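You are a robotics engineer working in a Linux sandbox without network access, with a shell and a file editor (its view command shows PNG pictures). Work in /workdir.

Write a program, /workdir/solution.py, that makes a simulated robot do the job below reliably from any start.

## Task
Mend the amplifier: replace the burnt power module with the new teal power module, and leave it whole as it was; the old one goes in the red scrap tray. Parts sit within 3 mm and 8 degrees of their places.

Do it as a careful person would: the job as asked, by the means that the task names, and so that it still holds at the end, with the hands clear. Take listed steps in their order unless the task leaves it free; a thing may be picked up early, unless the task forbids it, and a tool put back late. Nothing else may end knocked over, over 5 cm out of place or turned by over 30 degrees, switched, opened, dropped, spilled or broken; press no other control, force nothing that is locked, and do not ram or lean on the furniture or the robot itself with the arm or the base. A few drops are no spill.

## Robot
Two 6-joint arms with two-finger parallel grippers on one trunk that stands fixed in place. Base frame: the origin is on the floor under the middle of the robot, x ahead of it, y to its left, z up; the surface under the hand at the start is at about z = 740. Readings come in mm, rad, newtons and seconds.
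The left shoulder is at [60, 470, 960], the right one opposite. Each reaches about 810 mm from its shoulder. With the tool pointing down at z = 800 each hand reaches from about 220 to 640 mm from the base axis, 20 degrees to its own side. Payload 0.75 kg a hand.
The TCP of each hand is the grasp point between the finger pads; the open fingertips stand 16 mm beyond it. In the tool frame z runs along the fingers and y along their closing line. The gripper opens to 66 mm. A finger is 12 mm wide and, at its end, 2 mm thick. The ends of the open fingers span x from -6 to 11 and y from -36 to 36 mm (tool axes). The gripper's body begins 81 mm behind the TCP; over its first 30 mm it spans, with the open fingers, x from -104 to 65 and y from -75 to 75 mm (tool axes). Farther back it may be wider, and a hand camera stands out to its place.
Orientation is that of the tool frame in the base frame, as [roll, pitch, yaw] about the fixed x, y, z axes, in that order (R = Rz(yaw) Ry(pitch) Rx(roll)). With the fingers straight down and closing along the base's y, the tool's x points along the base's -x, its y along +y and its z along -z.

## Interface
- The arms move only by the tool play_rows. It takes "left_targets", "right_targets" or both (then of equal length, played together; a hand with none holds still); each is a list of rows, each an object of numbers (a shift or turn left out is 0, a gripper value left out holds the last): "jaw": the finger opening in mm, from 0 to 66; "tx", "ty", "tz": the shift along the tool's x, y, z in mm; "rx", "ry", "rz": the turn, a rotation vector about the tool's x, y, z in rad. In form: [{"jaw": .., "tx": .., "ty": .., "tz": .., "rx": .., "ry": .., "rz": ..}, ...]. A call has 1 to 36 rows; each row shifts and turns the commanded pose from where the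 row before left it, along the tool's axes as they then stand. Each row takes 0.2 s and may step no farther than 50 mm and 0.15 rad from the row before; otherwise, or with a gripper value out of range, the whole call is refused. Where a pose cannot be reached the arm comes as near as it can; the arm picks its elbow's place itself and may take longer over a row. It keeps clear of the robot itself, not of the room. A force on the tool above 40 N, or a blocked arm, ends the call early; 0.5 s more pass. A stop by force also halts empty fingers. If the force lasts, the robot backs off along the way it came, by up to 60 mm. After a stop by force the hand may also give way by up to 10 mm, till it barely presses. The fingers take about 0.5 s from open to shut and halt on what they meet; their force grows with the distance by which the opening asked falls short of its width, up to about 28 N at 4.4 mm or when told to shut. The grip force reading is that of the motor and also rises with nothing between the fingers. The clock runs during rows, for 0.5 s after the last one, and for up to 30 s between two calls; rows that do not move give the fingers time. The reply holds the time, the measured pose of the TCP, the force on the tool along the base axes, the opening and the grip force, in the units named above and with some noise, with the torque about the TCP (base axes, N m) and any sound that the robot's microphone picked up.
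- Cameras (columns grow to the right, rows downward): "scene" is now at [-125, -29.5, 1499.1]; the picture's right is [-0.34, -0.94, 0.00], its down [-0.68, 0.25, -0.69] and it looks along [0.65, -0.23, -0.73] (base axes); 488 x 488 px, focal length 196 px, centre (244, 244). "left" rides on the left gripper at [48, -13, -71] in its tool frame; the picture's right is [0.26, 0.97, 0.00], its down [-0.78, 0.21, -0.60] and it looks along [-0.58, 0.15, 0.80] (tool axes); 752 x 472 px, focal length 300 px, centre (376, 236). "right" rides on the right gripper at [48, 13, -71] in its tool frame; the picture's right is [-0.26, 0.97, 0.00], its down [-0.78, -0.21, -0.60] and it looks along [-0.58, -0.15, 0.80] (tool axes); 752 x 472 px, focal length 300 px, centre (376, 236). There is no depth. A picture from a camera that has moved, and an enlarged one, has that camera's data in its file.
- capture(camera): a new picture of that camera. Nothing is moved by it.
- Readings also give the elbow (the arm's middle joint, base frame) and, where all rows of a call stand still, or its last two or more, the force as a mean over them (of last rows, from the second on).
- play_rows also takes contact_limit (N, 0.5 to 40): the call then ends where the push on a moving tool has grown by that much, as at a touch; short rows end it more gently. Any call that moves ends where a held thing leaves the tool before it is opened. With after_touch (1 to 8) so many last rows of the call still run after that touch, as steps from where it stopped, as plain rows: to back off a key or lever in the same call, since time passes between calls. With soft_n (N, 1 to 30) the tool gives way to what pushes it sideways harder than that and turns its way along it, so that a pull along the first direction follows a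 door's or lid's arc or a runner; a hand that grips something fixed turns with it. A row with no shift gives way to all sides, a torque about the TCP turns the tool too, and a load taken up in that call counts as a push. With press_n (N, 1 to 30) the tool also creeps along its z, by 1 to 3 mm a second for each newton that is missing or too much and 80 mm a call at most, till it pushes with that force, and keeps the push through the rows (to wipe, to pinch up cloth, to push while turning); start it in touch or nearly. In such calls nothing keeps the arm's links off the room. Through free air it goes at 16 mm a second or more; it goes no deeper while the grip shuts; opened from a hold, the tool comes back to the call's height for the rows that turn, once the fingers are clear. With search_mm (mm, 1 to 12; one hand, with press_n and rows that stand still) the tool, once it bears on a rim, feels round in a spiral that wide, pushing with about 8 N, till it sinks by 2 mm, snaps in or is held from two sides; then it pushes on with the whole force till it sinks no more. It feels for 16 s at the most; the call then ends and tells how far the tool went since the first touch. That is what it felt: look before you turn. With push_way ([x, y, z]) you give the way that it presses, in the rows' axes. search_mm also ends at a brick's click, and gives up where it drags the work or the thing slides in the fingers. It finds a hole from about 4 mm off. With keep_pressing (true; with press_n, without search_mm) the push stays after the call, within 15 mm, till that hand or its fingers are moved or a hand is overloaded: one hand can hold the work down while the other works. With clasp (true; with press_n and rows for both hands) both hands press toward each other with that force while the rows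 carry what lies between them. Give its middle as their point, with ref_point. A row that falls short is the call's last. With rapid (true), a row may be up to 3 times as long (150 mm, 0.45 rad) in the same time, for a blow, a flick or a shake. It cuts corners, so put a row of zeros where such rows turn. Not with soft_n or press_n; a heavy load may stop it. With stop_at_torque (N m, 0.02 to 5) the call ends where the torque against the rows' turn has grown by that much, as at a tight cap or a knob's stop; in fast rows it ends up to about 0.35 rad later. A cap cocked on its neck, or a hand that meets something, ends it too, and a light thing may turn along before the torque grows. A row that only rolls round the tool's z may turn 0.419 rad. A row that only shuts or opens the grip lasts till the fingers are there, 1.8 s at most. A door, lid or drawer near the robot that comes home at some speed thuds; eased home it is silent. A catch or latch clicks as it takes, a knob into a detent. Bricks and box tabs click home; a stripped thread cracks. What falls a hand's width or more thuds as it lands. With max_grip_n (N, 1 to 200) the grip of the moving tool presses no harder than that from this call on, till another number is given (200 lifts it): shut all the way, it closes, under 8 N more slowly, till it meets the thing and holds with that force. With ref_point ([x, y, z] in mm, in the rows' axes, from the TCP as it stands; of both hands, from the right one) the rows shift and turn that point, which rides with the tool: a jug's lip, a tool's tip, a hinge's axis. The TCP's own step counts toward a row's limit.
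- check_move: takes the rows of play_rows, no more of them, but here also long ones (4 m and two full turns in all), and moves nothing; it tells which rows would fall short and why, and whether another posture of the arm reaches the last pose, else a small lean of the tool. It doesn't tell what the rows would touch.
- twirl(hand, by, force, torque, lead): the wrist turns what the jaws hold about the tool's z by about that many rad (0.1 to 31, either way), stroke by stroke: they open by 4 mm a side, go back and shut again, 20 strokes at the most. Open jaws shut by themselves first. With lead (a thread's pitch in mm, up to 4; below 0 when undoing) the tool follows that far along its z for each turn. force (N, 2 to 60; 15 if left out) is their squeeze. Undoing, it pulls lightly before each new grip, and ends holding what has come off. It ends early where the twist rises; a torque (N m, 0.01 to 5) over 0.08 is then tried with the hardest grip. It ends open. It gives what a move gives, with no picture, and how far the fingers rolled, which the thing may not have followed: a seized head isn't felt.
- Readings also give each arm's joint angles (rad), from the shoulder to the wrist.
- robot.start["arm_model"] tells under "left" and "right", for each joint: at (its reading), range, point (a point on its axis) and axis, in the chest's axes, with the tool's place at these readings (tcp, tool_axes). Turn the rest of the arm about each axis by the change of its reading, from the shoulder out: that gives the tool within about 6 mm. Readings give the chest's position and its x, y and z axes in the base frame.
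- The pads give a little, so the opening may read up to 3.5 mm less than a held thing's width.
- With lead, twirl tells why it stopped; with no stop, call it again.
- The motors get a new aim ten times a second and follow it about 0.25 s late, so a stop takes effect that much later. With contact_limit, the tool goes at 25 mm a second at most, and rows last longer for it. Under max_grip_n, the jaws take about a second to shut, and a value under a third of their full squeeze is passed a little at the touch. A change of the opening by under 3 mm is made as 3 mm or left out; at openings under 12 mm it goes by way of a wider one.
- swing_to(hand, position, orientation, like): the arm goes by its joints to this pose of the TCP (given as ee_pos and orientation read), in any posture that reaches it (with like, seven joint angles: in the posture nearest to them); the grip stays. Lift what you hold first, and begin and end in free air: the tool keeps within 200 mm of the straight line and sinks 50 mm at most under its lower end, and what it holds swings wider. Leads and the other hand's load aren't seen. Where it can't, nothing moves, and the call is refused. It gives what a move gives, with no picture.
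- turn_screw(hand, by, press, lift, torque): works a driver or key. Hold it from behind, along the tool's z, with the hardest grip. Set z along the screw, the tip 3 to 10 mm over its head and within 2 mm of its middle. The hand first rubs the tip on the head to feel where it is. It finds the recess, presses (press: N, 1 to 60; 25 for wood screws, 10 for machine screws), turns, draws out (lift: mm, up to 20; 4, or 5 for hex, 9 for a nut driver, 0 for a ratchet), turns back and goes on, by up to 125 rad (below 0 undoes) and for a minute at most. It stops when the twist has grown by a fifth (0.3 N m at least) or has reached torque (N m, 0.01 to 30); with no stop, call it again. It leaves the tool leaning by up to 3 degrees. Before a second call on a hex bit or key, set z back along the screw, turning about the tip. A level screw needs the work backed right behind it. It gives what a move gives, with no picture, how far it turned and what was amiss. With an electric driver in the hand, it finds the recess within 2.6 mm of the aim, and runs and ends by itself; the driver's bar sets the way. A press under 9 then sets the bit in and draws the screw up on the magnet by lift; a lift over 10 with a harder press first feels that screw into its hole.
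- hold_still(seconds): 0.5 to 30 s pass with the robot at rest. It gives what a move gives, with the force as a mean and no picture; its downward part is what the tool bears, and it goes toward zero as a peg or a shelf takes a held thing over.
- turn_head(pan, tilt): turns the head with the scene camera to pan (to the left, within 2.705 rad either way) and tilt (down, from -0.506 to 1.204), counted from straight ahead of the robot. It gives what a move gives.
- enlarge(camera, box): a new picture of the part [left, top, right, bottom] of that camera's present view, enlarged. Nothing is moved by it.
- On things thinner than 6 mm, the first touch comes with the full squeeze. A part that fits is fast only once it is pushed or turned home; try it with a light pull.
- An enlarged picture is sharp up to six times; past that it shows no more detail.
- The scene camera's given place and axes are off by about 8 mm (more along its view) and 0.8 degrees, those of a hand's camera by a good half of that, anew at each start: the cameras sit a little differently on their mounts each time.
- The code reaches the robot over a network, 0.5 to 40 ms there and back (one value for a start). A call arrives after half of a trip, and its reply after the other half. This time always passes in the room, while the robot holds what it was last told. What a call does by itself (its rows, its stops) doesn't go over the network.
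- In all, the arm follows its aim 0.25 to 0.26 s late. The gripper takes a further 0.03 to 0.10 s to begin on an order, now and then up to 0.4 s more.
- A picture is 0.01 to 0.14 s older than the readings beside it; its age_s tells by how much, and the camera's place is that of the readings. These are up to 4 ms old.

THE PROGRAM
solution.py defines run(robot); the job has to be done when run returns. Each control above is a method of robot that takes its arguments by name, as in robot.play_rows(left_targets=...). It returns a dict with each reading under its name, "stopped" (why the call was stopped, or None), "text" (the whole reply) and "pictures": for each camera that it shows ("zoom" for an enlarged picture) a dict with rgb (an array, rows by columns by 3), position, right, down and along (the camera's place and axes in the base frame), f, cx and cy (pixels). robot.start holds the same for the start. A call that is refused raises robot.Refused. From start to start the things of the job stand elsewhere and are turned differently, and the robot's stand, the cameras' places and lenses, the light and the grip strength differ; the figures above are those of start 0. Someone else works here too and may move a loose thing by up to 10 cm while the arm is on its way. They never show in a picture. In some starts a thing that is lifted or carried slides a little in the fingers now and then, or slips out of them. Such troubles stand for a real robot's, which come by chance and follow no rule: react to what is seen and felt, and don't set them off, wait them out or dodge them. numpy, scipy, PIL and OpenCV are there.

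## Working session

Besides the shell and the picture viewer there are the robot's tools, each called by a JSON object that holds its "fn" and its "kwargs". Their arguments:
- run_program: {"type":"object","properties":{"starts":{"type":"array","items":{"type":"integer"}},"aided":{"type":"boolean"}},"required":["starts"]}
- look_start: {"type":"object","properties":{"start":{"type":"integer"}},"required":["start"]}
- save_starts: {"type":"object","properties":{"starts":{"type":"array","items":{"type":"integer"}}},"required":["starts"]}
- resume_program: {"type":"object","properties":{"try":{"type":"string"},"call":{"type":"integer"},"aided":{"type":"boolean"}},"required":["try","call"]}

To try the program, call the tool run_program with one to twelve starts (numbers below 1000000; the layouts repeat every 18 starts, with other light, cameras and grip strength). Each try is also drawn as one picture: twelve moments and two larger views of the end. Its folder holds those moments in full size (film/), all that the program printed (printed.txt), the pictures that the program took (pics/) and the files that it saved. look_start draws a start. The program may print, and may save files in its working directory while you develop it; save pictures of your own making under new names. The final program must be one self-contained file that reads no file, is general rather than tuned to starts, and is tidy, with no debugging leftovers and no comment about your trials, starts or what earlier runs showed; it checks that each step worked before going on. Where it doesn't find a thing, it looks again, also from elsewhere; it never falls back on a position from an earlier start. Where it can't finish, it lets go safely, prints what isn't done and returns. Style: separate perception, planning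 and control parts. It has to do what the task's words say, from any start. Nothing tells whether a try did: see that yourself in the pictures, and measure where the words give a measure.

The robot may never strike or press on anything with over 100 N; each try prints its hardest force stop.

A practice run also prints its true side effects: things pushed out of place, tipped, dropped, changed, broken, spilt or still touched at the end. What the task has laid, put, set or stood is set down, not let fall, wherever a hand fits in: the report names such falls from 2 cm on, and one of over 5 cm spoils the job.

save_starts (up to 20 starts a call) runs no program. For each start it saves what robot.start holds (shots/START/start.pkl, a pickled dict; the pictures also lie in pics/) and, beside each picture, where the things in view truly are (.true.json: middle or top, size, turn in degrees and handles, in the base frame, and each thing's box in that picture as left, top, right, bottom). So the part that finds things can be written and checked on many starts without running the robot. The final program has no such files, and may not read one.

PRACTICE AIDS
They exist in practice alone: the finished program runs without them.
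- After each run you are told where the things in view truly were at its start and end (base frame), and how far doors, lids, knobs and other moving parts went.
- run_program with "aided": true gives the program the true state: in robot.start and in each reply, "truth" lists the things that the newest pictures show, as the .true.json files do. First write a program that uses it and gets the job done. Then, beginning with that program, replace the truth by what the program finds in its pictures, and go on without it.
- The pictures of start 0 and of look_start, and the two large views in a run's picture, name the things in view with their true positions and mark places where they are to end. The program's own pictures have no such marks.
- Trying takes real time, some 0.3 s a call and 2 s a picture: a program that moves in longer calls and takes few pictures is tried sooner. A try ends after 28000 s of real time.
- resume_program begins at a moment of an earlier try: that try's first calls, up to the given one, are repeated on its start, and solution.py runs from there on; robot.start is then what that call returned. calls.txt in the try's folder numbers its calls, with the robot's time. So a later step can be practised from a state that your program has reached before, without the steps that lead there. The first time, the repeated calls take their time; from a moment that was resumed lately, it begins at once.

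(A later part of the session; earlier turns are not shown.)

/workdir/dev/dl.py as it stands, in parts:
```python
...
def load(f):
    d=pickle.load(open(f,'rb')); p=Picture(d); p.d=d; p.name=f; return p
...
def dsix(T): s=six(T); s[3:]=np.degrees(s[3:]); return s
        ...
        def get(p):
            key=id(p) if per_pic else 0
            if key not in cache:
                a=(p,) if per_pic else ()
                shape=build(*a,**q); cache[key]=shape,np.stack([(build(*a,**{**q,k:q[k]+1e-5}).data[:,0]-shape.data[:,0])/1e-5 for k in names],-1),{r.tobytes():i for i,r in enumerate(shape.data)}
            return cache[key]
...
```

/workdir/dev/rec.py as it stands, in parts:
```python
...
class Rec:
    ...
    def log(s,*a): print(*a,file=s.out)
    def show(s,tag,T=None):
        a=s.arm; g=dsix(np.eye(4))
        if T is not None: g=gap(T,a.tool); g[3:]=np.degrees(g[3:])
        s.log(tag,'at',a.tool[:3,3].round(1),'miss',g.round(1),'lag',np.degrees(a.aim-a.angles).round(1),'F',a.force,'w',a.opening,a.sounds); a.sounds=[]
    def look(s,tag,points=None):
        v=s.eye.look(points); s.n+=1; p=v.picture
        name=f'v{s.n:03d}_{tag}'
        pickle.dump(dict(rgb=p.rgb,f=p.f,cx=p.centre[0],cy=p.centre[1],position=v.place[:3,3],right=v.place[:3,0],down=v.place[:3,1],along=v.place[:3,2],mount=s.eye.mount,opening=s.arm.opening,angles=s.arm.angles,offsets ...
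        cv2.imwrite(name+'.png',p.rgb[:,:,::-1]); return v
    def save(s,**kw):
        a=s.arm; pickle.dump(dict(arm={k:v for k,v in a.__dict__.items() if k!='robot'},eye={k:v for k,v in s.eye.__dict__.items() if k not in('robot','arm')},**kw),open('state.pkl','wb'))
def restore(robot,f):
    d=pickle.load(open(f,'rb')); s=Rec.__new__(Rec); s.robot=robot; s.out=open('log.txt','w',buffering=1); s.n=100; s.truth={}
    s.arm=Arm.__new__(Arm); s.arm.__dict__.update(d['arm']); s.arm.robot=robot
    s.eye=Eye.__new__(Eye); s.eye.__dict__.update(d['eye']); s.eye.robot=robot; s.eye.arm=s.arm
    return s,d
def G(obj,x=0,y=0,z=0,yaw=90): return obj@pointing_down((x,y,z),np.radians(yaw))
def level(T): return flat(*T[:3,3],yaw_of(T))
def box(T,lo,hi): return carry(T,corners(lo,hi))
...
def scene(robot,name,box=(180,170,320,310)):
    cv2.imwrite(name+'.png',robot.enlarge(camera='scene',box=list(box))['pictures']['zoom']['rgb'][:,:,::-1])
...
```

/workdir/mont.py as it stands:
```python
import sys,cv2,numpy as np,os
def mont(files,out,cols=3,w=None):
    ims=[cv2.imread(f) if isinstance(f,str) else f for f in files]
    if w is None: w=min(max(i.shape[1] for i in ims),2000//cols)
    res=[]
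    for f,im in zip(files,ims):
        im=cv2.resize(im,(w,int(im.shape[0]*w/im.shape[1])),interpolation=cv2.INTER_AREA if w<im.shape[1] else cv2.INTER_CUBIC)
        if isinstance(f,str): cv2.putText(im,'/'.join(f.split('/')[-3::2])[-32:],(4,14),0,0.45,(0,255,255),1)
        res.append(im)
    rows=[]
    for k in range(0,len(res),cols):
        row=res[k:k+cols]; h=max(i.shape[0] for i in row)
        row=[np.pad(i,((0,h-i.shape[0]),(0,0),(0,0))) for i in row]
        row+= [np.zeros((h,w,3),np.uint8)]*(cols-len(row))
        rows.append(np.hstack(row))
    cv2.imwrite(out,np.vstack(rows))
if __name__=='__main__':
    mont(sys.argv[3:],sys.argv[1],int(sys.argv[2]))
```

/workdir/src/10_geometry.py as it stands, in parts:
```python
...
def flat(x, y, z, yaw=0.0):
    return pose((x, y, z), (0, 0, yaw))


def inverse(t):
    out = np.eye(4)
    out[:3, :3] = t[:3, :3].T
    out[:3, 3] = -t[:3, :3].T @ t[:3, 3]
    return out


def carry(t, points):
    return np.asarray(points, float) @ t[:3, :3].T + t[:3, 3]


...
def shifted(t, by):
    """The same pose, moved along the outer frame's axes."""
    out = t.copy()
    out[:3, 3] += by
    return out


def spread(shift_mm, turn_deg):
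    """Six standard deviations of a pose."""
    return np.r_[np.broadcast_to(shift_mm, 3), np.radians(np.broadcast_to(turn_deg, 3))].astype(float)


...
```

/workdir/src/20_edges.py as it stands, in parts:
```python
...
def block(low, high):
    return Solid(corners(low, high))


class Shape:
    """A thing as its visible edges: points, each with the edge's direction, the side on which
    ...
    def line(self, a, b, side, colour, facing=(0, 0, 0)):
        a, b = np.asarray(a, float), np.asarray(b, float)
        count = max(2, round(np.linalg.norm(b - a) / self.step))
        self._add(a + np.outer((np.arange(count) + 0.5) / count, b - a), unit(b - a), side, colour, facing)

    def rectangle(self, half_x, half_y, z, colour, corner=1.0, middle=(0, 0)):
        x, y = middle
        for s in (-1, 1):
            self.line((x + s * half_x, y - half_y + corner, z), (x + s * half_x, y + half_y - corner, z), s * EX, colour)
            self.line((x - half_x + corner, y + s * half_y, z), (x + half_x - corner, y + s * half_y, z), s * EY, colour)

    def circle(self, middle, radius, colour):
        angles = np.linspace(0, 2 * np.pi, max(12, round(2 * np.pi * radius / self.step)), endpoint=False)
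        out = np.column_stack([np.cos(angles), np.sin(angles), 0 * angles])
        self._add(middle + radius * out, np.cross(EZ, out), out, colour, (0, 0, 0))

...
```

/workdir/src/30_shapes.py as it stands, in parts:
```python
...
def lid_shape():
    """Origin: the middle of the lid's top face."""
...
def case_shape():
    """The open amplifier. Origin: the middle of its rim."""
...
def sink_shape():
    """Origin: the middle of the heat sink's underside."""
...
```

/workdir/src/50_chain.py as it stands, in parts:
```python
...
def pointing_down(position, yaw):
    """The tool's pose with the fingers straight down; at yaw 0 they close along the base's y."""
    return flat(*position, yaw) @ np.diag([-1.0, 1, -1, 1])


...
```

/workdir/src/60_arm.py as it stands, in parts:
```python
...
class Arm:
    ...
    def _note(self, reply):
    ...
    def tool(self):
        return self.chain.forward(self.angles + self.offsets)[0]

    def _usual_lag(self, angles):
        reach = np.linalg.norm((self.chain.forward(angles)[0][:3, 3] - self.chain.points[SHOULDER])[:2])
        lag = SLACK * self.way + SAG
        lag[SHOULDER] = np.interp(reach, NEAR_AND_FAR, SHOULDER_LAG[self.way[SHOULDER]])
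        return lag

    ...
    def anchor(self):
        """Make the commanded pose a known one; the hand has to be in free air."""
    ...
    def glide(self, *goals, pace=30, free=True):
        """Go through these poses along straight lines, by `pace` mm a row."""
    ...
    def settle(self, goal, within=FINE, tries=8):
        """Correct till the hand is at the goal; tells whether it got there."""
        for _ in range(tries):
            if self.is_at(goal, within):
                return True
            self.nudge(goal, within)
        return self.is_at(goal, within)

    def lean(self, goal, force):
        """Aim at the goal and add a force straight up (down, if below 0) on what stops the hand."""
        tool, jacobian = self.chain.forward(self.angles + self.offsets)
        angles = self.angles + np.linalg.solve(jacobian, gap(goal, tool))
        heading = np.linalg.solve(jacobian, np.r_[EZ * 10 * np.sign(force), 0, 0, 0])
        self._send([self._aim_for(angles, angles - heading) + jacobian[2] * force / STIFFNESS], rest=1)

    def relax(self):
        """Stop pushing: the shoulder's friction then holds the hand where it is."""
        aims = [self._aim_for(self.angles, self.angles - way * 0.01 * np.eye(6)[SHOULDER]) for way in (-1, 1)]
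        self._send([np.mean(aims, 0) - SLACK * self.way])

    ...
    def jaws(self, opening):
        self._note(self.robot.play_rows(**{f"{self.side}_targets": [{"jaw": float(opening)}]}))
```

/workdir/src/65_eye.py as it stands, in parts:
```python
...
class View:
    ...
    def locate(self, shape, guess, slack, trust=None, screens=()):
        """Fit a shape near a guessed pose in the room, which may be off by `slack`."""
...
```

View /workdir/tmp/m.png

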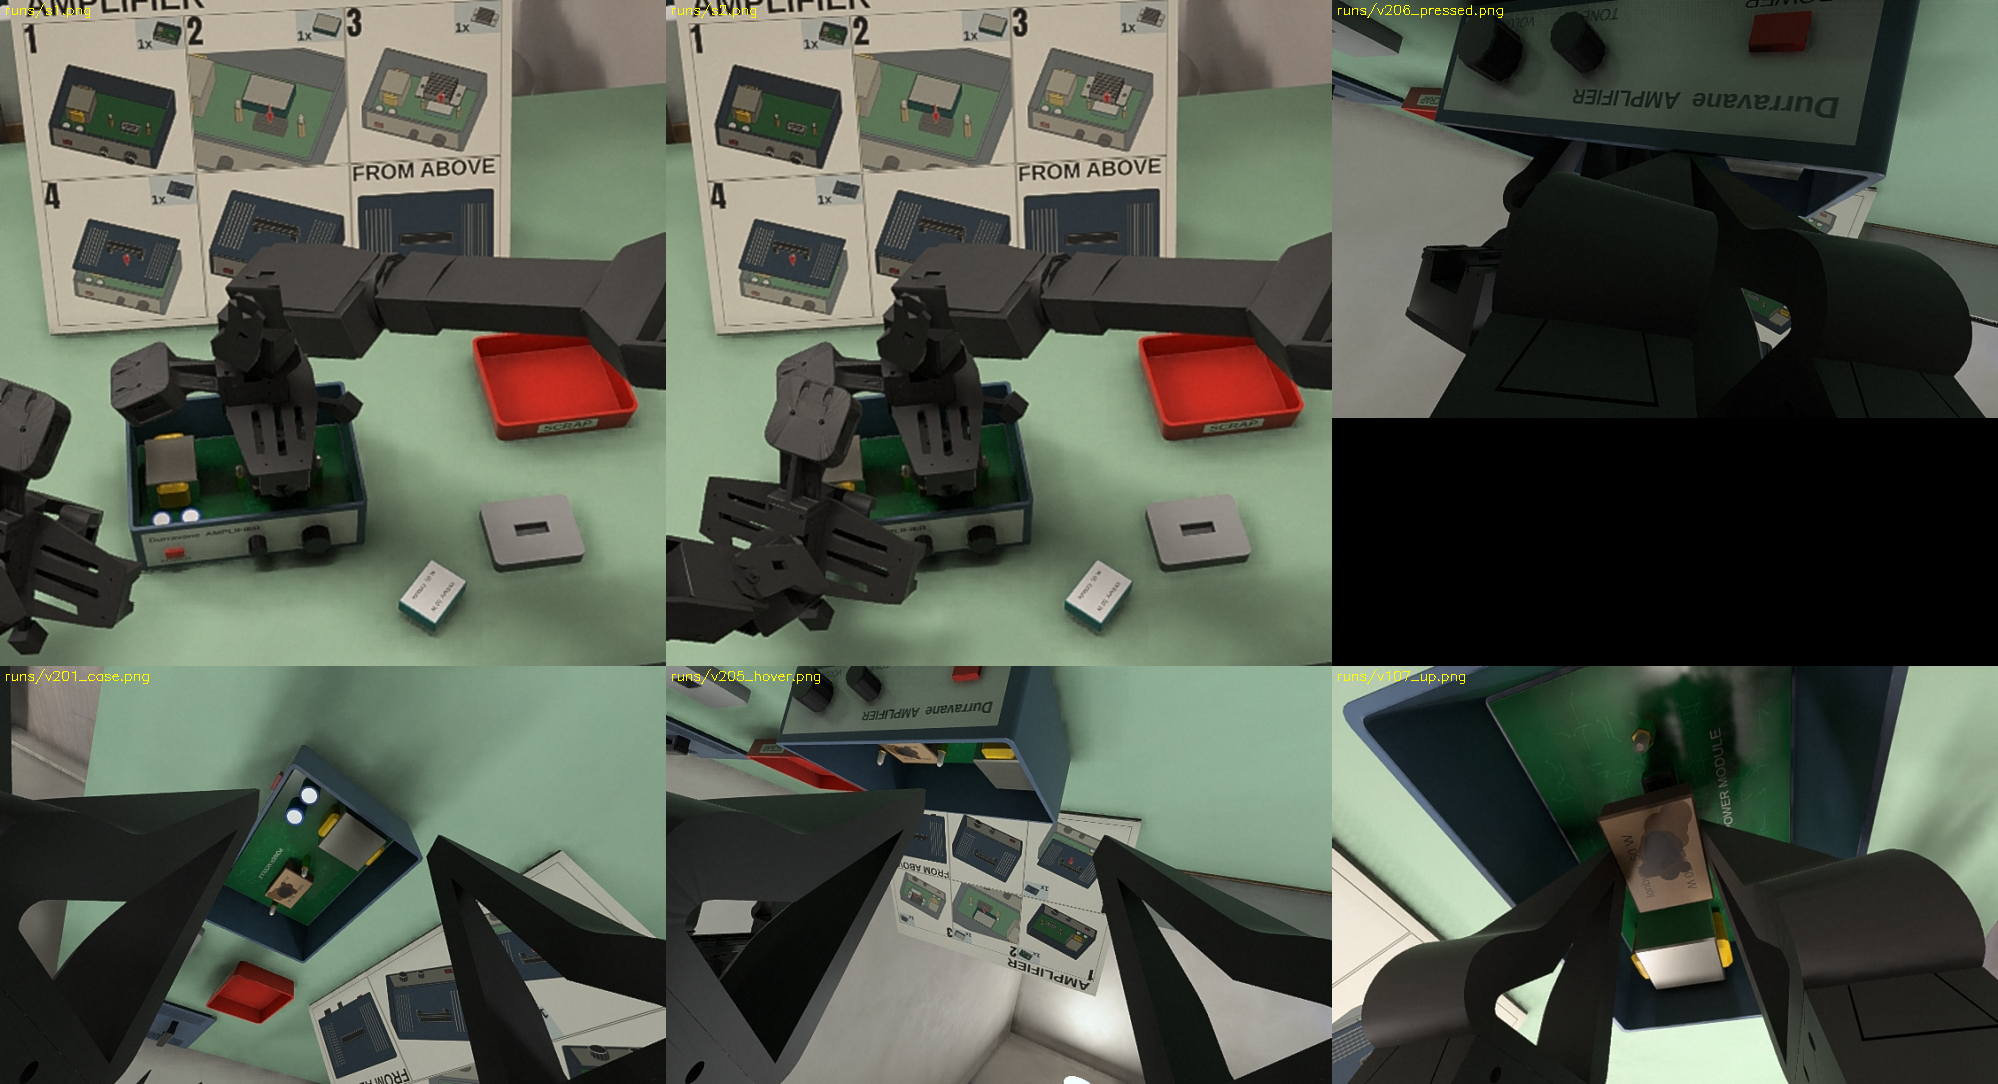

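```bash
cd /workdir && cat >> src/30_shapes.py <<'E'

@functools.lru_cache(maxsize=None)
def new_module_shape():
    """Origin: the middle of the white label on top."""
    shape = Shape(1.2)
    shape.rectangle(15, 21, 0, -TEAL, 1.5)
    for s in (-1, 1):
        shape.line((s * 16, -20, -12.3), (s * 16, 20, -12.3), -EZ, TEAL, s * EX)
        shape.line((-14, s * 22, -12.3), (14, s * 22, -12.3), -EZ, TEAL, s * EY)
    return shape


@functools.lru_cache(maxsize=None)
def old_module_shape():
    """Origin: the middle of the scorched label on top."""
    shape = Shape(1.2)
    shape.rectangle(15, 21, 0, BRIGHT, 1.5)
    return shape
E
cat >> dev/rec.py <<'E'
MODB=[block((-16,-22,-12),(16,22,-.5))]
def both(x,tag,case,shape,grip,solids,slack=spread(1.5,.7)):
    a=x.arm; v=x.look(tag); g=v.locate(shape,a.tool@grip,spread(1,1),spread(3,2.5)); 
    c=v.locate(case_shape(),case,slack,spread(5,1),[(solids,g.pose)])
    grip=inverse(a.tool)@g.pose
    x.log('  ',tag,'held %.2f'%g.share,g.count,dsix(pointing_down((0,0,0),np.pi/2)@grip),'case %.2f'%c.share,c.count,dsix(c.pose),'rel',dsix(inverse(c.pose)@g.pose))
    return c.pose,grip
E
cat > dev/e9.py <<'E'
import sys; sys.path.insert(0,'/workdir/dev')
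from rec import *
def run(robot):
    x,d=restore(robot,'/workdir/runs/014_start4/state.pkl'); a=x.arm; case=flat(394.4,-32.3,801)
    mod=flat(281,-153,762,np.radians(45))
    a.jaws(50); a.glide(G(mod,0,2.8,45)); v=x.look('new',box(mod,(-35,-35,-20),(35,35,0))); f=v.locate(new_module_shape(),mod,spread(3,(1,1,3)),spread(8,(.5,.5,5))); mod=level(f.pose); x.log(f.share,dsix(f.pose))
    T=G(mod,0,2.8,3); a.glide(shifted(T,[0,0,25])); a.settle(shifted(T,[0,0,25]),FAIR); a.glide(T,pace=10); x.log(a.settle(T)); x.show('pre',T)
    v=x.look('pre'); f=v.locate(new_module_shape(),mod,spread(1,1),spread(3,2)); x.log(f.share,dsix(f.pose))
    a.jaws(0); x.show('grip',T); grip=inverse(a.tool)@mod
    a.glide(shifted(T,[0,0,90]),G(case,0,-28,30))
    case,grip=both(x,'over',case,new_module_shape(),grip,MODB,spread(3,1))
    for h in (30,12):
        T=level(case)@flat(0,-28,-28+h)@inverse(grip); a.glide(T,pace=8); x.log(a.settle(T,FINE if h<20 else FAIR)); x.show(f'h{h}',T)
        case,grip=both(x,'near',case,new_module_shape(),grip,MODB)
    x.save(case=case,grip=grip)
    T=level(case)@flat(0,-28,-28+11)@inverse(grip); a.settle(T); x.show('fine',T)
    for h,F in((7,1),(4,2),(0,2),(0,6),(0,10),(0,14),(0,18),(0,22)):
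        T=level(case)@flat(0,-28,-28+h)@inverse(grip); a.lean(T,-F); heard=bool(a.sounds); x.show(f'lean {h} {F}',T)
        case,grip=both(x,'press',case,new_module_shape(),grip,MODB)
        if heard: break
    a.relax(); a.jaws(50); x.show('open',T); a.glide(shifted(T,[0,0,60]),pace=10)
    both(x,'after',case,new_module_shape(),inverse(a.tool)@case@flat(0,-28,-28),MODB)
E
cp dev/e9.py solution.py
```

```text
(no output)
```

{"fn": "resume_program", "kwargs": {"try": "014_start4", "call": 134, "aided": true}}

```text
start 4: the program ran to its end; ended at 175 s after 38 calls; force stops 0; side effects: none; picture: runs/018_start4/film.png
truly, at the start (base frame, mm): teal power module middle [288.0, -157.0, 750.0], turned 135.0 degrees; amplifier lid middle [405.0, -30.0, 810.0], turned -90.0 degrees; red scrap tray top [475.0, -300.0, 744.0], turned -90.0 degrees; amplifier middle [399.0, -30.0, 770.0], turned -90.0 degrees; module carrier middle [335.0, -245.0, 746.0], turned -90.0 degrees; red scrap tray middle [475.0, -300.0, 753.0], turned -90.0 degrees; leaflet middle [685.0, -87.0, 873.0], turned -94.0 degrees
truly, at the end (base frame, mm): teal power module middle [403.0, -65.0, 762.0], turned 90.0 degrees; heat sink middle [289.0, -472.0, 750.0], turned -90.0 degrees; amplifier lid middle [408.0, -524.0, 756.0], turned -91.0 degrees; burnt power module middle [473.0, -302.0, 754.0], turned -90.0 degrees; red scrap tray top [475.0, -300.0, 744.0], turned -90.0 degrees; amplifier middle [397.0, -37.0, 770.0], turned -90.0 degrees; module carrier middle [335.0, -245.0, 746.0], turned -90.0 degrees; red scrap tray middle [475.0, -300.0, 753.0], turned -90.0 degrees; leaflet middle [685.0, -87.0, 873.0], turned -94.0 degrees
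```

```bash
cd /workdir && d=$(ls -d runs/* | tail -1); cut -c1-220 $d/log.txt
```

```text
1.0 [ 281.08 -153.02  761.08   -0.06   -0.18   45.45]
True
pre at [ 279.3 -150.9  763.2] miss [-0.2 -0.2  0.8  0.  -0.1 -0.2] lag [-0.1 -0.1 -1.   0.   0.4  0.3] F [-5.2 -8.4  2.8] w 49.8 []
0.9530717034376305 [ 281.54 -153.27  760.79   -0.42   -0.48   45.56]
grip at [ 280.  -151.3  763.2] miss [-0.9  0.2  0.9  0.1  0.1  0.3] lag [-0.1 -0.1 -1.   0.3  0.4 -0.4] F [-5.1 -7.9  4. ] w 30.7 []
   over held 0.97 131 [-0.2  -3.3  -2.02 -0.2  -0.97 -0.2 ] case 1.00 159 [394.67 -32.24 801.27  -0.04   0.05   0.44] rel [ -0.97 -32.2   28.54  -0.04  -0.85  -0.59]
True
h30 at [395.7 -57.6 806.7] miss [-0.7  0.7 -1.4  0.1  0.2  0.2] lag [-0.   0.  -1.2  0.4  0.1 -0.2] F [ -8.  -10.    2.5] w 30.7 []
   near held 0.98 131 [-0.2  -3.31 -2.01 -0.17 -0.99 -0.09] case 0.95 148 [394.92 -32.25 800.93  -0.02  -0.06   0.28] rel [  0.48 -28.68   3.76  -0.09  -0.2    0.03]
True
h12 at [395.2 -56.5 785.9] miss [ 0.1 -0.4  1.1  0.4 -0.4  0. ] lag [ 0.2 -0.2 -1.1 -0.   0.4  0.1] F [ -9.8 -12.6   2.2] w 30.7 []
   near held 0.93 131 [-0.2  -3.32 -1.99 -0.12 -1.31 -0.15] case 0.95 126 [394.97 -32.29 800.85   0.05  -0.07   0.22] rel [ -0.14 -27.59 -16.93  -0.35   0.1    0.  ]
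fine at [395.2 -56.5 785.9] miss [ 0.1 -0.4 -0.   0.3 -0.  -0. ] lag [ 0.2 -0.2 -1.1 -0.   0.4  0.1] F [ -9.8 -12.6   2.2] w 30.7 []
lean 7 1 at [395.4 -56.3 783.7] miss [-0.1 -0.6 -1.9  0.1  0.2  0. ] lag [ 0.1  0.  -0.6  0.2 -0.  -0.1] F [1.8 1.9 3.8] w 30.7 []
   press held 0.94 131 [-0.2  -3.34 -1.97 -0.1  -1.16 -0.14] case 0.97 120 [395.04 -32.36 801.05   0.    -0.07   0.19] rel [  0.05 -27.31 -19.29  -0.06   0.02   0.03]
lean 4 2 at [395.5 -55.8 782.5] miss [-0.2 -1.2 -3.5  0.   0.2 -0.1] lag [ 0.   0.3 -0.5  0.2 -0.2 -0. ] F [ 0.8  1.  10.9] w 30.7 []
   press held 0.93 131 [-0.21 -3.34 -1.98 -0.1  -1.19 -0.13] case 0.97 117 [395.18 -32.2  800.97  -0.06  -0.07   0.21] rel [  0.02 -26.96 -20.47   0.06  -0.19   0.06]
lean 0 2 at [395.7 -55.8 782.3] miss [-0.2 -1.  -7.4 -0.1  0.3 -0.1] lag [ 0.1  0.8 -0.6  0.1 -0.4  0. ] F [ 2.   1.2 14.7] w 30.7 []
   press held 0.93 131 [-0.22 -3.35 -1.95 -0.13 -1.19 -0.12] case 0.94 117 [395.38 -32.12 800.91   0.03  -0.02   0.19] rel [  0.03 -27.07 -20.55   0.06  -0.23   0.09]
lean 0 6 at [395.9 -56.  782.1] miss [-0.1 -0.7 -7.2 -0.2  0.4 -0.1] lag [ 0.1  1.4 -0.7  0.1 -0.1  0. ] F [-4.  -4.8 19.6] w 30.7 []
   press held 0.92 131 [-0.22 -3.35 -1.97 -0.08 -1.13 -0.12] case 0.97 115 [395.49 -32.19 800.81   0.03  -0.01   0.19] rel [  0.04 -27.2  -20.7    0.22  -0.29   0.08]
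lean 0 10 at [395.7 -56.3 781.9] miss [ 0.2 -0.5 -7.1 -0.1  0.3  0. ] lag [ 0.1  1.8 -0.6  0.1 -0.2 -0.1] F [-0.4 -1.5 19.5] w 30.7 []
   press held 0.92 131 [-0.21 -3.35 -1.97 -0.06 -1.23 -0.13] case 0.97 115 [395.25 -32.34 800.75  -0.    -0.13   0.13] rel [  0.08 -27.35 -20.85   0.15  -0.28   0.02]
lean 0 14 at [395.5 -57.2 775.7] miss [ 0.1  0.2 -1.   0.   0.1 -0. ] lag [ 0.1  1.6 -0.3  0.1  0.2  0. ] F [-6.2 -8.9 15.8] w 30.7 ['snap']
   press held 0.97 131 [-0.21 -3.37 -1.99  0.08 -1.09 -0.09] case 0.98 105 [395.27 -32.33 800.93   0.08   0.01   0.13] rel [ -0.07 -28.28 -27.18   0.04  -0.     0.05]
open at [395.3 -56.8 776.1] miss [ 0.3 -0.2 -1.4  0.   0.1 -0.1] lag [ 0.1 -1.5 -0.9  0.1  0.2  0. ] F [-1.3 -0.8 -2.2] w 49.8 []
   after held 0.98 131 [  0.58  -4.11 -60.22   0.39  -1.3   -0.14] case 1.00 197 [394.44 -32.07 801.43  -0.05  -0.17   0.38] rel [  0.07 -28.26 -26.7    0.58  -0.26   0.  ]
```

```bash
cd /workdir && python3 mont.py tmp/m.png 3 runs/013_start4/v00[67]*.png runs/013_start4/v01[0-3]*.png
```

```text
(no output)
```

View /workdir/tmp/m.png

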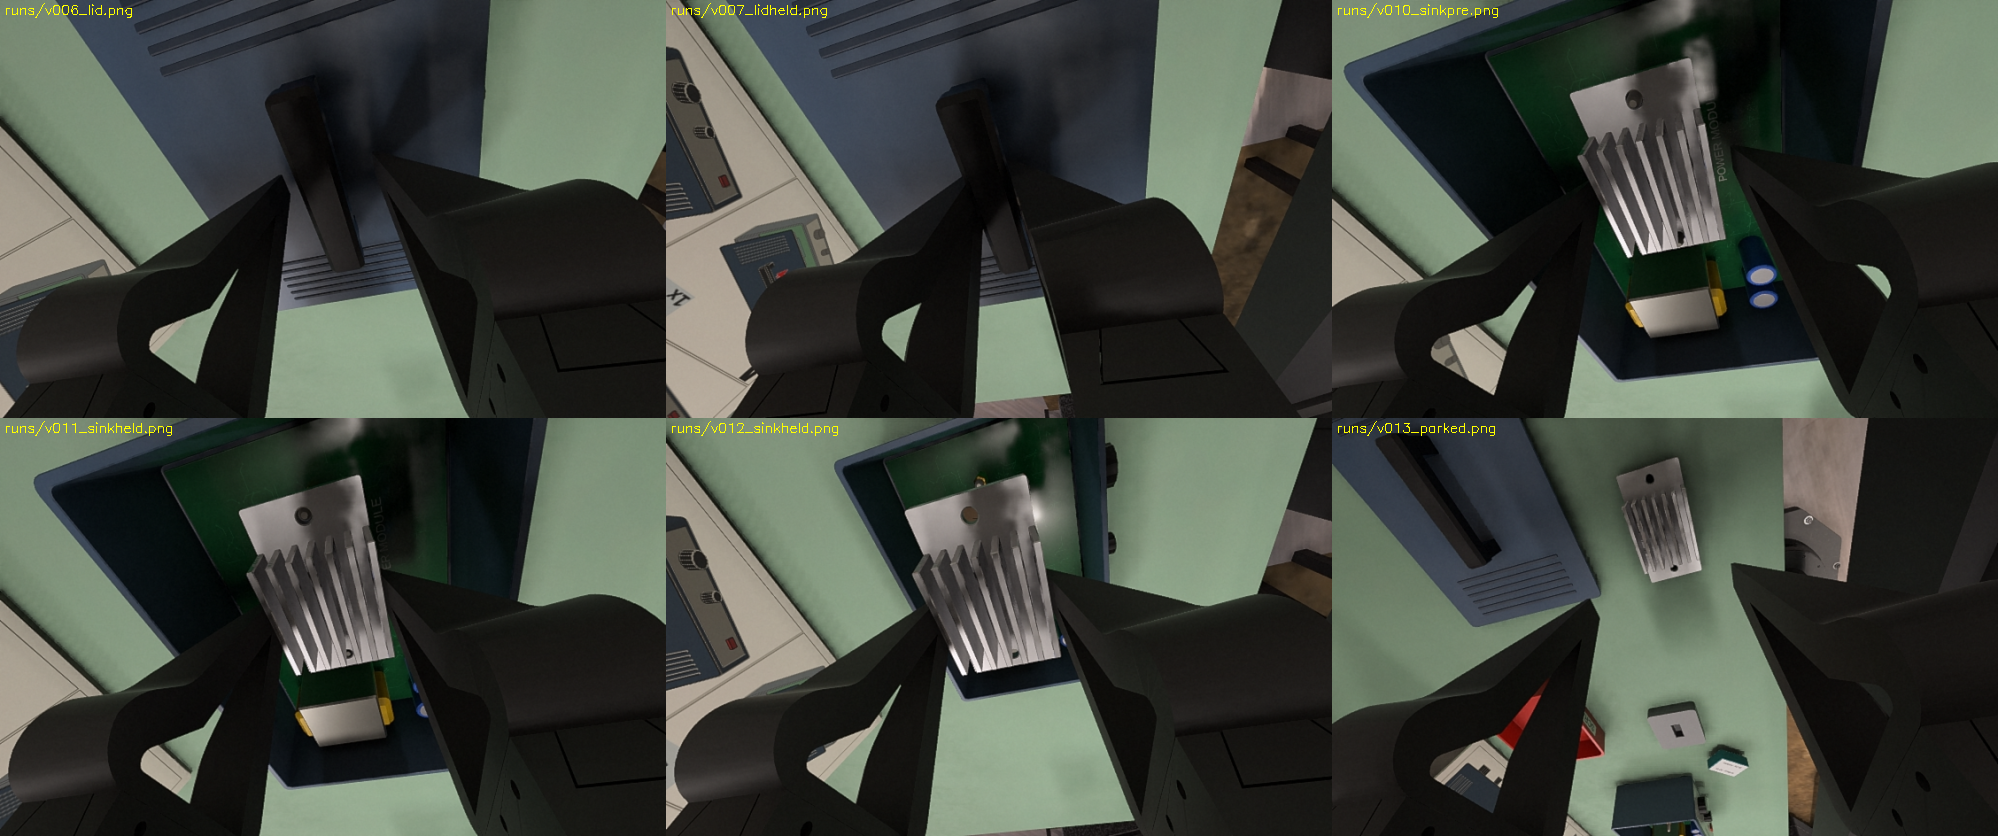

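```bash
cd /workdir && cat >> dev/rec.py <<'E'
def refresh(x):
    a=x.arm; a._note(a.robot.play_rows(**{a.side+'_targets':[{}]})); a.aim=a.angles+a._usual_lag(a.angles); a.anchor()
E
cat > dev/e10.py <<'E'
import sys; sys.path.insert(0,'/workdir/dev')
from rec import *
SB=[block((-20,-38,0),(20,38,3.5)),block((-20,-23,0),(20,23,20))]
LB=[block((-60,-88,-3),(60,88,-.5))]
def run(robot):
    x,d=restore(robot,'/workdir/runs/018_start4/state.pkl'); a=x.arm; case=d['case']; refresh(x)
    sink=flat(295,-470,741); a.glide(G(case,0,-28,80),G(sink,0,0,130),G(sink,0,-10,80)); a.jaws(56)
    v=x.look('sink',box(sink,(-40,-55,0),(40,55,20))); f=v.locate(sink_shape(),sink,spread(4,(.5,.5,2)),spread(8,(.5,.5,5))); sink=level(f.pose); x.log(f.share,dsix(f.pose))
    T=G(sink,0,2.8,20); a.glide(shifted(T,[0,0,25])); a.settle(shifted(T,[0,0,25]),FAIR); a.glide(T,pace=10); x.log(a.settle(T)); x.show('pre',T)
    a.jaws(0); x.show('grip',T); grip=inverse(a.tool)@sink
    a.glide(shifted(T,[0,0,110]),G(case,0,-28,70),G(case,0,-28,40))
    case,grip=both(x,'over',case,sink_shape(),grip,SB,spread(3,1))
    for h in (30,14):
        T=level(case)@flat(0,-28,-28+h)@inverse(grip); a.glide(T,pace=8); x.log(a.settle(T,FINE if h<20 else FAIR)); x.show(f'h{h}',T)
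        case,grip=both(x,'near',case,sink_shape(),grip,SB)
    T=level(case)@flat(0,-28,-28+13)@inverse(grip); a.settle(T); x.show('fine',T)
    for h,F in((8,1),(4,2),(0,2),(0,6),(0,10),(0,14),(0,18),(0,22)):
        T=level(case)@flat(0,-28,-28+h)@inverse(grip); a.lean(T,-F); heard=bool(a.sounds); x.show(f'lean {h} {F}',T)
        case,grip=both(x,'press',case,sink_shape(),grip,SB)
        if heard: break
    a.relax(); a.jaws(56); x.show('open',T); a.glide(shifted(T,[0,0,30]),G(case,0,2.8,30),pace=10)
    case,_=both(x,'after',case,sink_shape(),inverse(a.tool)@case@flat(0,-28,-28),SB)
    lid=flat(415,-520,750); a.glide(G(case,0,0,90),G(lid,0,0,140),G(lid,0,-30,80)); a.jaws(36)
    v=x.look('lid'); f=v.locate(lid_shape(),lid,spread(4,(.5,.5,2)),spread(8,(.5,.5,5))); lid=level(f.pose); x.log(f.share,dsix(f.pose))
    T=G(lid,0,2.8,20); a.glide(shifted(T,[0,0,35])); a.settle(shifted(T,[0,0,35]),FAIR); a.glide(T,pace=10); x.log(a.settle(T)); x.show('pre',T)
    a.jaws(0); x.show('grip',T); grip=inverse(a.tool)@lid
    a.glide(shifted(T,[0,0,120]),G(case,-110,0,70),G(case,-115,20,50))
    both(x,'side',case,lid_shape(),grip,LB); a.glide(G(case,-100,-60,80)); both(x,'side',case,lid_shape(),grip,LB); a.glide(G(case,0,-190,70)); both(x,'side',case,lid_shape(),grip,LB)
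    a.glide(G(case,0,0,70))
    for h in (30,10):
        T=level(case)@flat(0,0,2.4+h)@inverse(grip); a.glide(T,pace=8); x.log(a.settle(T,FINE if h<20 else FAIR)); x.show(f'h{h}',T)
        _,grip=both(x,'near',case,lid_shape(),grip,LB)
    x.save(case=case,grip=grip)
    T=level(case)@flat(0,0,2.4+9)@inverse(grip); a.settle(T); x.show('fine',T)
    for h,F in((5,1),(2,2),(0,2),(0,6),(0,10),(0,14),(0,18),(0,22)):
        T=level(case)@flat(0,0,2.4+h)@inverse(grip); a.lean(T,-F); heard=bool(a.sounds); x.show(f'lean {h} {F}',T)
        _,grip=both(x,'press',case,lid_shape(),grip,LB); x.log('      lid',dsix(inverse(case)@a.tool@grip))
        if heard: break
    a.relax(); a.jaws(36); x.show('open',T); a.glide(shifted(T,[0,0,50]),G(case,-60,-90,100,45),pace=15); x.look('end'); scene(robot,'s1')
E
cp dev/e10.py solution.py
```

```text
(no output)
```

{"fn": "resume_program", "kwargs": {"try": "018_start4", "call": 172, "aided": true}}

```text
start 4: the program ran to its end; ended at 267 s after 90 calls; force stops 0; side effects: none; picture: runs/019_start4/film.png
truly, at the start (base frame, mm): teal power module middle [288.0, -157.0, 750.0], turned 135.0 degrees; amplifier lid middle [405.0, -30.0, 810.0], turned -90.0 degrees; red scrap tray top [475.0, -300.0, 744.0], turned -90.0 degrees; amplifier middle [399.0, -30.0, 770.0], turned -90.0 degrees; module carrier middle [335.0, -245.0, 746.0], turned -90.0 degrees; red scrap tray middle [475.0, -300.0, 753.0], turned -90.0 degrees; leaflet middle [685.0, -87.0, 873.0], turned -94.0 degrees
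truly, at the end (base frame, mm): amplifier lid middle [403.0, -37.0, 810.0], turned -90.0 degrees; burnt power module middle [473.0, -302.0, 754.0], turned -90.0 degrees; red scrap tray top [475.0, -300.0, 744.0], turned -90.0 degrees; amplifier middle [397.0, -37.0, 770.0], turned -90.0 degrees; module carrier middle [335.0, -245.0, 746.0], turned -90.0 degrees; red scrap tray middle [475.0, -300.0, 753.0], turned -90.0 degrees; leaflet middle [685.0, -87.0, 873.0], turned -94.0 degrees
```

```bash
cd /workdir && d=$(ls -d runs/* | tail -1); cut -c1-220 $d/log.txt
```

```text
0.9533013719945863 [ 286.03 -467.93  742.13    0.11   -0.11    0.34]
True
pre at [ 286.3 -465.   762. ] miss [-0.3 -0.2  0.2 -0.1  0.  -0.1] lag [ 0.1 -0.  -0.3 -0.6 -0.1  1.1] F [-6.8 -0.3  3.9] w 55.8 []
grip at [ 286.3 -465.5  761.8] miss [-0.3  0.3  0.3 -0.  -0.1  0.1] lag [ 0.2 -0.1 -0.1 -0.5 -0.2  0.9] F [-2.   0.8  4.6] w 38.9 []
   over held 0.89 458 [  0.06  -4.1  -20.03   0.21  -0.23  -0.09] case 1.00 183 [394.33 -32.51 800.96  -0.07  -0.07   0.28] rel [  1.35 -34.51  18.53  -0.29  -0.39  -0.62]
True
h30 at [393.4 -55.5 821.8] miss [ 1.  -0.8  1.2 -0.3 -0.1  0.2] lag [-0.2 -0.4 -0.9  0.1  0.4 -0.4] F [ -9.  -10.5   0.8] w 38.9 []
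   near held 0.91 458 [  0.04  -4.08 -20.01   0.37  -0.16  -0.05] case 1.00 171 [394.6  -32.31 801.13  -0.04  -0.11   0.36] rel [ -1.41 -27.28   0.62   0.46   0.28  -0.25]
True
h14 at [395.  -56.1 805.6] miss [-0.3 -0.   1.5 -0.  -0.3 -0.1] lag [-0.  -0.7 -0.1 -0.4 -0.1  0.3] F [-7.6 -9.7  1.9] w 38.9 []
   near held 0.91 458 [  0.01  -4.09 -19.95   0.27  -0.08  -0.07] case 0.97 160 [394.68 -32.12 800.89   0.02  -0.08   0.32] rel [  0.08 -28.19 -15.22  -0.1    0.43   0.13]
fine at [395.  -56.1 805.6] miss [-0.2  0.2  0.2  0.1 -0.4 -0.1] lag [-0.  -0.7 -0.1 -0.4 -0.1  0.3] F [-7.6 -9.7  1.9] w 38.9 []
lean 8 1 at [395.6 -55.9 801.9] miss [-0.8 -0.  -1.1 -0.1 -0.1 -0.1] lag [ 0.  -0.5  0.1 -0.4 -0.3  0.4] F [0.2 0.2 3.4] w 38.9 []
   press held 0.90 458 [  0.01  -4.1  -19.93   0.25  -0.06  -0.07] case 0.97 154 [394.76 -32.25 800.93   0.01  -0.16   0.31] rel [  0.6  -27.82 -18.91   0.06   0.3    0.12]
lean 4 2 at [395.5 -56.2 797.1] miss [-0.6  0.1 -0.3 -0.1 -0.1 -0.1] lag [ 0.  -0.4  0.  -0.4 -0.2  0.4] F [0.5 1.6 3.8] w 38.9 []
   press held 0.90 458 [  0.01  -4.11 -19.92   0.24  -0.08  -0.07] case 0.95 153 [394.89 -32.36 800.9   -0.02  -0.14   0.32] rel [  0.41 -27.98 -23.69   0.08   0.25   0.1 ]
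lean 0 2 at [395.6 -56.1 794.3] miss [-0.5 -0.1 -1.5 -0.2 -0.1 -0.1] lag [ 0.  -0.2 -0.  -0.5 -0.2  0.4] F [1.  2.4 7.1] w 38.9 []
   press held 0.90 458 [  0.08  -4.09 -19.98   0.3   -0.25  -0.07] case 0.97 149 [394.96 -32.28 800.9    0.05  -0.08   0.32] rel [  0.46 -27.92 -26.53   0.18   0.02   0.08]
lean 0 6 at [395.6 -56.2 794.2] miss [-0.5  0.1 -1.4 -0.1  0.1 -0.1] lag [-0.1  0.3 -0.1 -0.2  0.   0.2] F [-4.8 -4.4  8.2] w 38.9 []
   press held 0.90 458 [  0.11  -4.08 -20.01   0.34  -0.33  -0.08] case 0.97 150 [395.01 -32.35 800.82   0.03  -0.08   0.31] rel [  0.47 -27.99 -26.59   0.12  -0.12   0.08]
lean 0 10 at [395.6 -56.3 794.1] miss [-0.4  0.1 -1.3 -0.2  0.2 -0.1] lag [-0.1  0.9 -0.  -0.2  0.2  0.2] F [-4.8 -4.  12.1] w 38.9 []
   press held 0.90 458 [  0.11  -4.08 -20.01   0.36  -0.32  -0.08] case 0.96 150 [395.02 -32.35 800.77   0.06  -0.1    0.31] rel [  0.45 -28.1  -26.63   0.12  -0.1    0.08]
lean 0 14 at [395.6 -56.4 794. ] miss [-0.4  0.2 -1.3 -0.1  0.2 -0.1] lag [-0.1  1.3  0.2 -0.1  0.1  0.2] F [-0.2  1.1 16.1] w 38.9 []
   press held 0.90 458 [  0.02  -4.09 -19.95   0.32  -0.07  -0.08] case 0.97 148 [395.1  -32.38 800.77   0.01  -0.03   0.29] rel [  0.31 -28.21 -26.67   0.01   0.09   0.1 ]
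lean 0 18 at [395.3 -56.2 793. ] miss [-0.1  0.  -0.3 -0.  -0.1 -0.1] lag [-0.1  1.6  0.7 -0.3 -0.2  0.3] F [-1.5 -0.8 19.4] w 38.9 ['snap']
   press held 0.91 458 [ -0.    -4.09 -19.94   0.37   0.    -0.09] case 0.97 148 [395.18 -32.42 800.71   0.04  -0.01   0.3 ] rel [ -0.07 -27.97 -27.6    0.03   0.15   0.09]
open at [395.3 -55.9 793.8] miss [-0.  -0.3 -1.1  0.   0.1 -0.1] lag [-0.1 -1.6 -0.3 -0.  -0.1 -0.1] F [ 0.2  0.1 -0.4] w 56.1 []
   after held 0.99 434 [ -1.42 -29.07 -60.38  -0.17  -0.71  -0.26] case 0.99 169 [394.29 -32.74 800.86   0.14  -0.03   0.42] rel [  0.25 -27.14 -28.3   -0.5   -0.71  -0.19]
1.0 [ 405.9  -518.49  751.03    0.27   -0.19   -0.03]
True
pre at [ 406.1 -515.9  771.2] miss [-0.2  0.2 -0.2 -0.1 -0.2 -0. ] lag [-0.2 -0.1  0.2  0.  -0.4 -0.3] F [2.1 0.1 4.3] w 36.0 []
grip at [ 405.9 -516.   771. ] miss [-0.   0.3  0.  -0.1 -0.2 -0. ] lag [-0.2 -0.2  0.2  0.  -0.4 -0.3] F [0.9 2.  5.9] w 13.2 []
   side held 0.89 175 [  0.17  -3.84 -20.5    0.25  -0.65   0.  ] case 1.00 50 [392.91 -32.75 800.77   0.02  -0.28   0.51] rel [-113.72   13.41   27.14    0.2    -0.18   -0.11]
   side held 0.90 175 [  0.17  -3.86 -20.5    0.25  -0.64  -0.01] case 0.99 83 [396.03 -31.41 799.32   0.09   0.45   0.58] rel [-101.77  -62.95   59.44    0.33   -1.22   -0.12]
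   side held 0.90 175 [  0.15  -3.84 -20.54   0.31  -0.66   0.05] case 0.99 104 [394.98 -28.91 801.75  -0.66  -0.84  -0.07] rel [   3.85 -198.76   46.      1.02    0.11    0.38]
True
h30 at [393.6 -28.9 853.4] miss [ 0.7 -1.3 -0.1 -0.  -0.3  0.1] lag [-0.1 -0.6 -0.2 -0.3 -0.1 -0.2] F [-6.7 -7.3  0.6] w 13.2 []
   near held 0.91 175 [  0.16  -3.89 -20.57   0.28  -0.64   0.04] case 0.00 0 [394.29 -32.74 800.86   0.14  -0.03   0.42] rel [-0.66  0.07 31.93  0.24 -0.1  -0.08]
False
h10 at [395.  -27.2 836.2] miss [-0.7 -1.5 -2.4  0.1 -0.   0.1] lag [-0.2 -0.6 -0.6  0.3  0.2 -0.5] F [-13.1 -15.2  -1.5] w 13.2 []
   near held 0.93 175 [  0.16  -3.89 -20.56   0.27  -0.63   0.02] case 0.00 0 [394.29 -32.74 800.86   0.14  -0.03   0.42] rel [ 0.67  1.51 14.79 -0.24  0.07 -0.07]
fine at [394.  -28.8 831.7] miss [ 0.3  0.   1.1  0.4 -0.6 -0. ] lag [ 0.2 -0.7 -0.3 -0.1  0.1  0.1] F [-10.4 -12.6  -1.1] w 13.2 []
lean 5 1 at [394.1 -28.9 826.5] miss [ 0.2  0.1  2.3  0.1 -0.4 -0. ] lag [ 0.2 -1.   0.4 -0.3 -0.4  0.2] F [6.1 7.4 3.5] w 13.2 []
   press held 0.91 175 [  0.17  -3.89 -20.55   0.25  -0.67   0.01] case 0.00 0 [394.29 -32.74 800.86   0.14  -0.03   0.42] rel [-0.36 -0.14  5.13 -0.26  0.37 -0.01]
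      lid [-0.36 -0.14  5.13 -0.26  0.37 -0.01]
lean 2 2 at [394.3 -28.8 824.7] miss [ 0.   0.   1.1  0.  -0.1 -0.1] lag [ 0.2 -0.6  0.2 -0.1 -0.1  0.2] F [3.6 3.2 3. ] w 13.2 []
   press held 0.91 175 [  0.16  -3.9  -20.56   0.25  -0.68   0.02] case 0.00 0 [394.29 -32.74 800.86   0.14  -0.03   0.42] rel [-0.05 -0.01  3.28 -0.15  0.13  0.11]
      lid [-0.05 -0.01  3.28 -0.15  0.13  0.11]
lean 0 2 at [394.5 -28.7 824.3] miss [-0.2 -0.1 -0.5 -0.2  0.  -0.1] lag [ 0.2 -0.4  0.  -0.1  0.   0.2] F [ 9.9 13.  10.7] w 13.2 []
   press held 0.90 175 [  0.18  -3.89 -20.56   0.28  -0.73   0.03] case 0.00 0 [394.29 -32.74 800.86   0.14  -0.03   0.42] rel [ 0.22  0.16  2.85  0.05 -0.03  0.1 ]
      lid [ 0.22  0.16  2.85  0.05 -0.03  0.1 ]
lean 0 6 at [394.3 -28.7 824.3] miss [ 0.  -0.1 -0.5 -0.1  0.1 -0.1] lag [0.1 0.1 0.2 0.  0.  0.1] F [-5.7 -8.8  7.6] w 13.2 []
   press held 0.91 175 [  0.16  -3.87 -20.54   0.31  -0.64   0.02] case 0.00 0 [394.29 -32.74 800.86   0.14  -0.03   0.42] rel [ 0.02  0.13  2.87 -0.03 -0.01  0.09]
      lid [ 0.02  0.13  2.87 -0.03 -0.01  0.09]
lean 0 10 at [394.4 -28.8 824.2] miss [-0.1  0.  -0.4 -0.1  0.  -0.1] lag [ 0.2  0.6  0.5 -0.  -0.1  0.1] F [-5.4 -9.2 10.7] w 13.2 []
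   press held 0.91 175 [  0.15  -3.87 -20.54   0.34  -0.62   0.03] case 0.00 0 [394.29 -32.74 800.86   0.14  -0.03   0.42] rel [ 0.11  0.01  2.77 -0.05  0.01  0.1 ]
      lid [ 0.11  0.01  2.77 -0.05  0.01  0.1 ]
lean 0 14 at [394.1 -28.9 823.7] miss [ 0.2  0.1  0.   0.   0.1 -0.1] lag [0.1 1.1 0.5 0.1 0.  0. ] F [-5.7 -8.5 14.8] w 13.2 []
   press held 0.91 175 [  0.11  -3.84 -20.51   0.5   -0.48   0.03] case 0.00 0 [394.29 -32.74 800.86   0.14  -0.03   0.42] rel [-0.18 -0.12  2.39 -0.02  0.04  0.1 ]
      lid [-0.18 -0.12  2.39 -0.02  0.04  0.1 ]
lean 0 18 at [394.2 -28.9 823.5] miss [ 0.1  0.2  0.2 -0.  -0.  -0.1] lag [ 0.2  1.5  0.8 -0.  -0.1  0.1] F [-0.3 -1.6 17.2] w 13.2 []
   press held 0.92 175 [  0.12  -3.82 -20.51   0.51  -0.48   0.01] case 0.00 0 [394.29 -32.74 800.86   0.14  -0.03   0.42] rel [-0.08 -0.15  2.21 -0.12  0.03  0.08]
      lid [-0.08 -0.15  2.21 -0.12  0.03  0.08]
lean 0 22 at [394.6 -28.6 822.9] miss [-0.3 -0.1  0.8 -0.1  0.1 -0.1] lag [ 0.2  2.   0.9 -0.   0.2  0.1] F [ 3.7  4.5 23. ] w 13.2 ['snap']
   press held 0.90 174 [  0.08  -3.81 -20.44   0.56  -0.34   0.02] case 0.00 0 [394.29 -32.74 800.86   0.14  -0.03   0.42] rel [0.34 0.2  1.65 0.05 0.06 0.08]
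      lid [0.34 0.2  1.65 0.05 0.06 0.08]
open at [394.4 -28.2 823.2] miss [-0.1 -0.5  0.5 -0.1  0.1 -0.1] lag [ 0.  -1.9  0.  -0.1 -0.1 -0.1] F [ 2.9  4.5 -0.6] w 36.3 []
```

```bash
cd /workdir && cat > dev/t12.py <<'E'
from rec import *
import json
ims=[]
for n in range(18):
    th={}
    for f in glob.glob(f'shots/{n}/pics/*.true.json'):
        for t in json.load(open(f))['things']:
            if 'centre' in t: th[t['name']]=t
    im=np.full((330,400,3),255,np.uint8); P=lambda x,y:(int((200-y)/2.1),int((820-x)/2.1))
    for k,t in th.items():
        T=flat(*t['centre'],np.radians(t['yaw'])); sx,sy=np.array(t['size'][:2])/2
        c=carry(T,[(-sx,-sy,0),(sx,-sy,0),(sx,sy,0),(-sx,sy,0)])
        cv2.polylines(im,[np.array([P(*p[:2]) for p in c])],True,{'t':(150,150,0),'r':(0,0,220),'a':(200,0,0)}.get(k[0],(90,90,90)),1,cv2.LINE_AA)
    m=th['teal power module']; cv2.putText(im,f"{n} tilt {m['tilt']} z {m['centre'][2]} ax {th['amplifier lid']['centre'][0]}",(5,320),0,.5,(0,0,0)); cv2.rectangle(im,(0,0),(399,329),(200,200,200)); cv2.circle(im,P(60,-470),int(640/2.1),(0,200,0))
    ims.append(im)
mont(ims,'tmp/m.png',6,330)
E
PYTHONPATH=$PYTHONPATH:dev python3 dev/t12.py
```

```text
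(no output)
```

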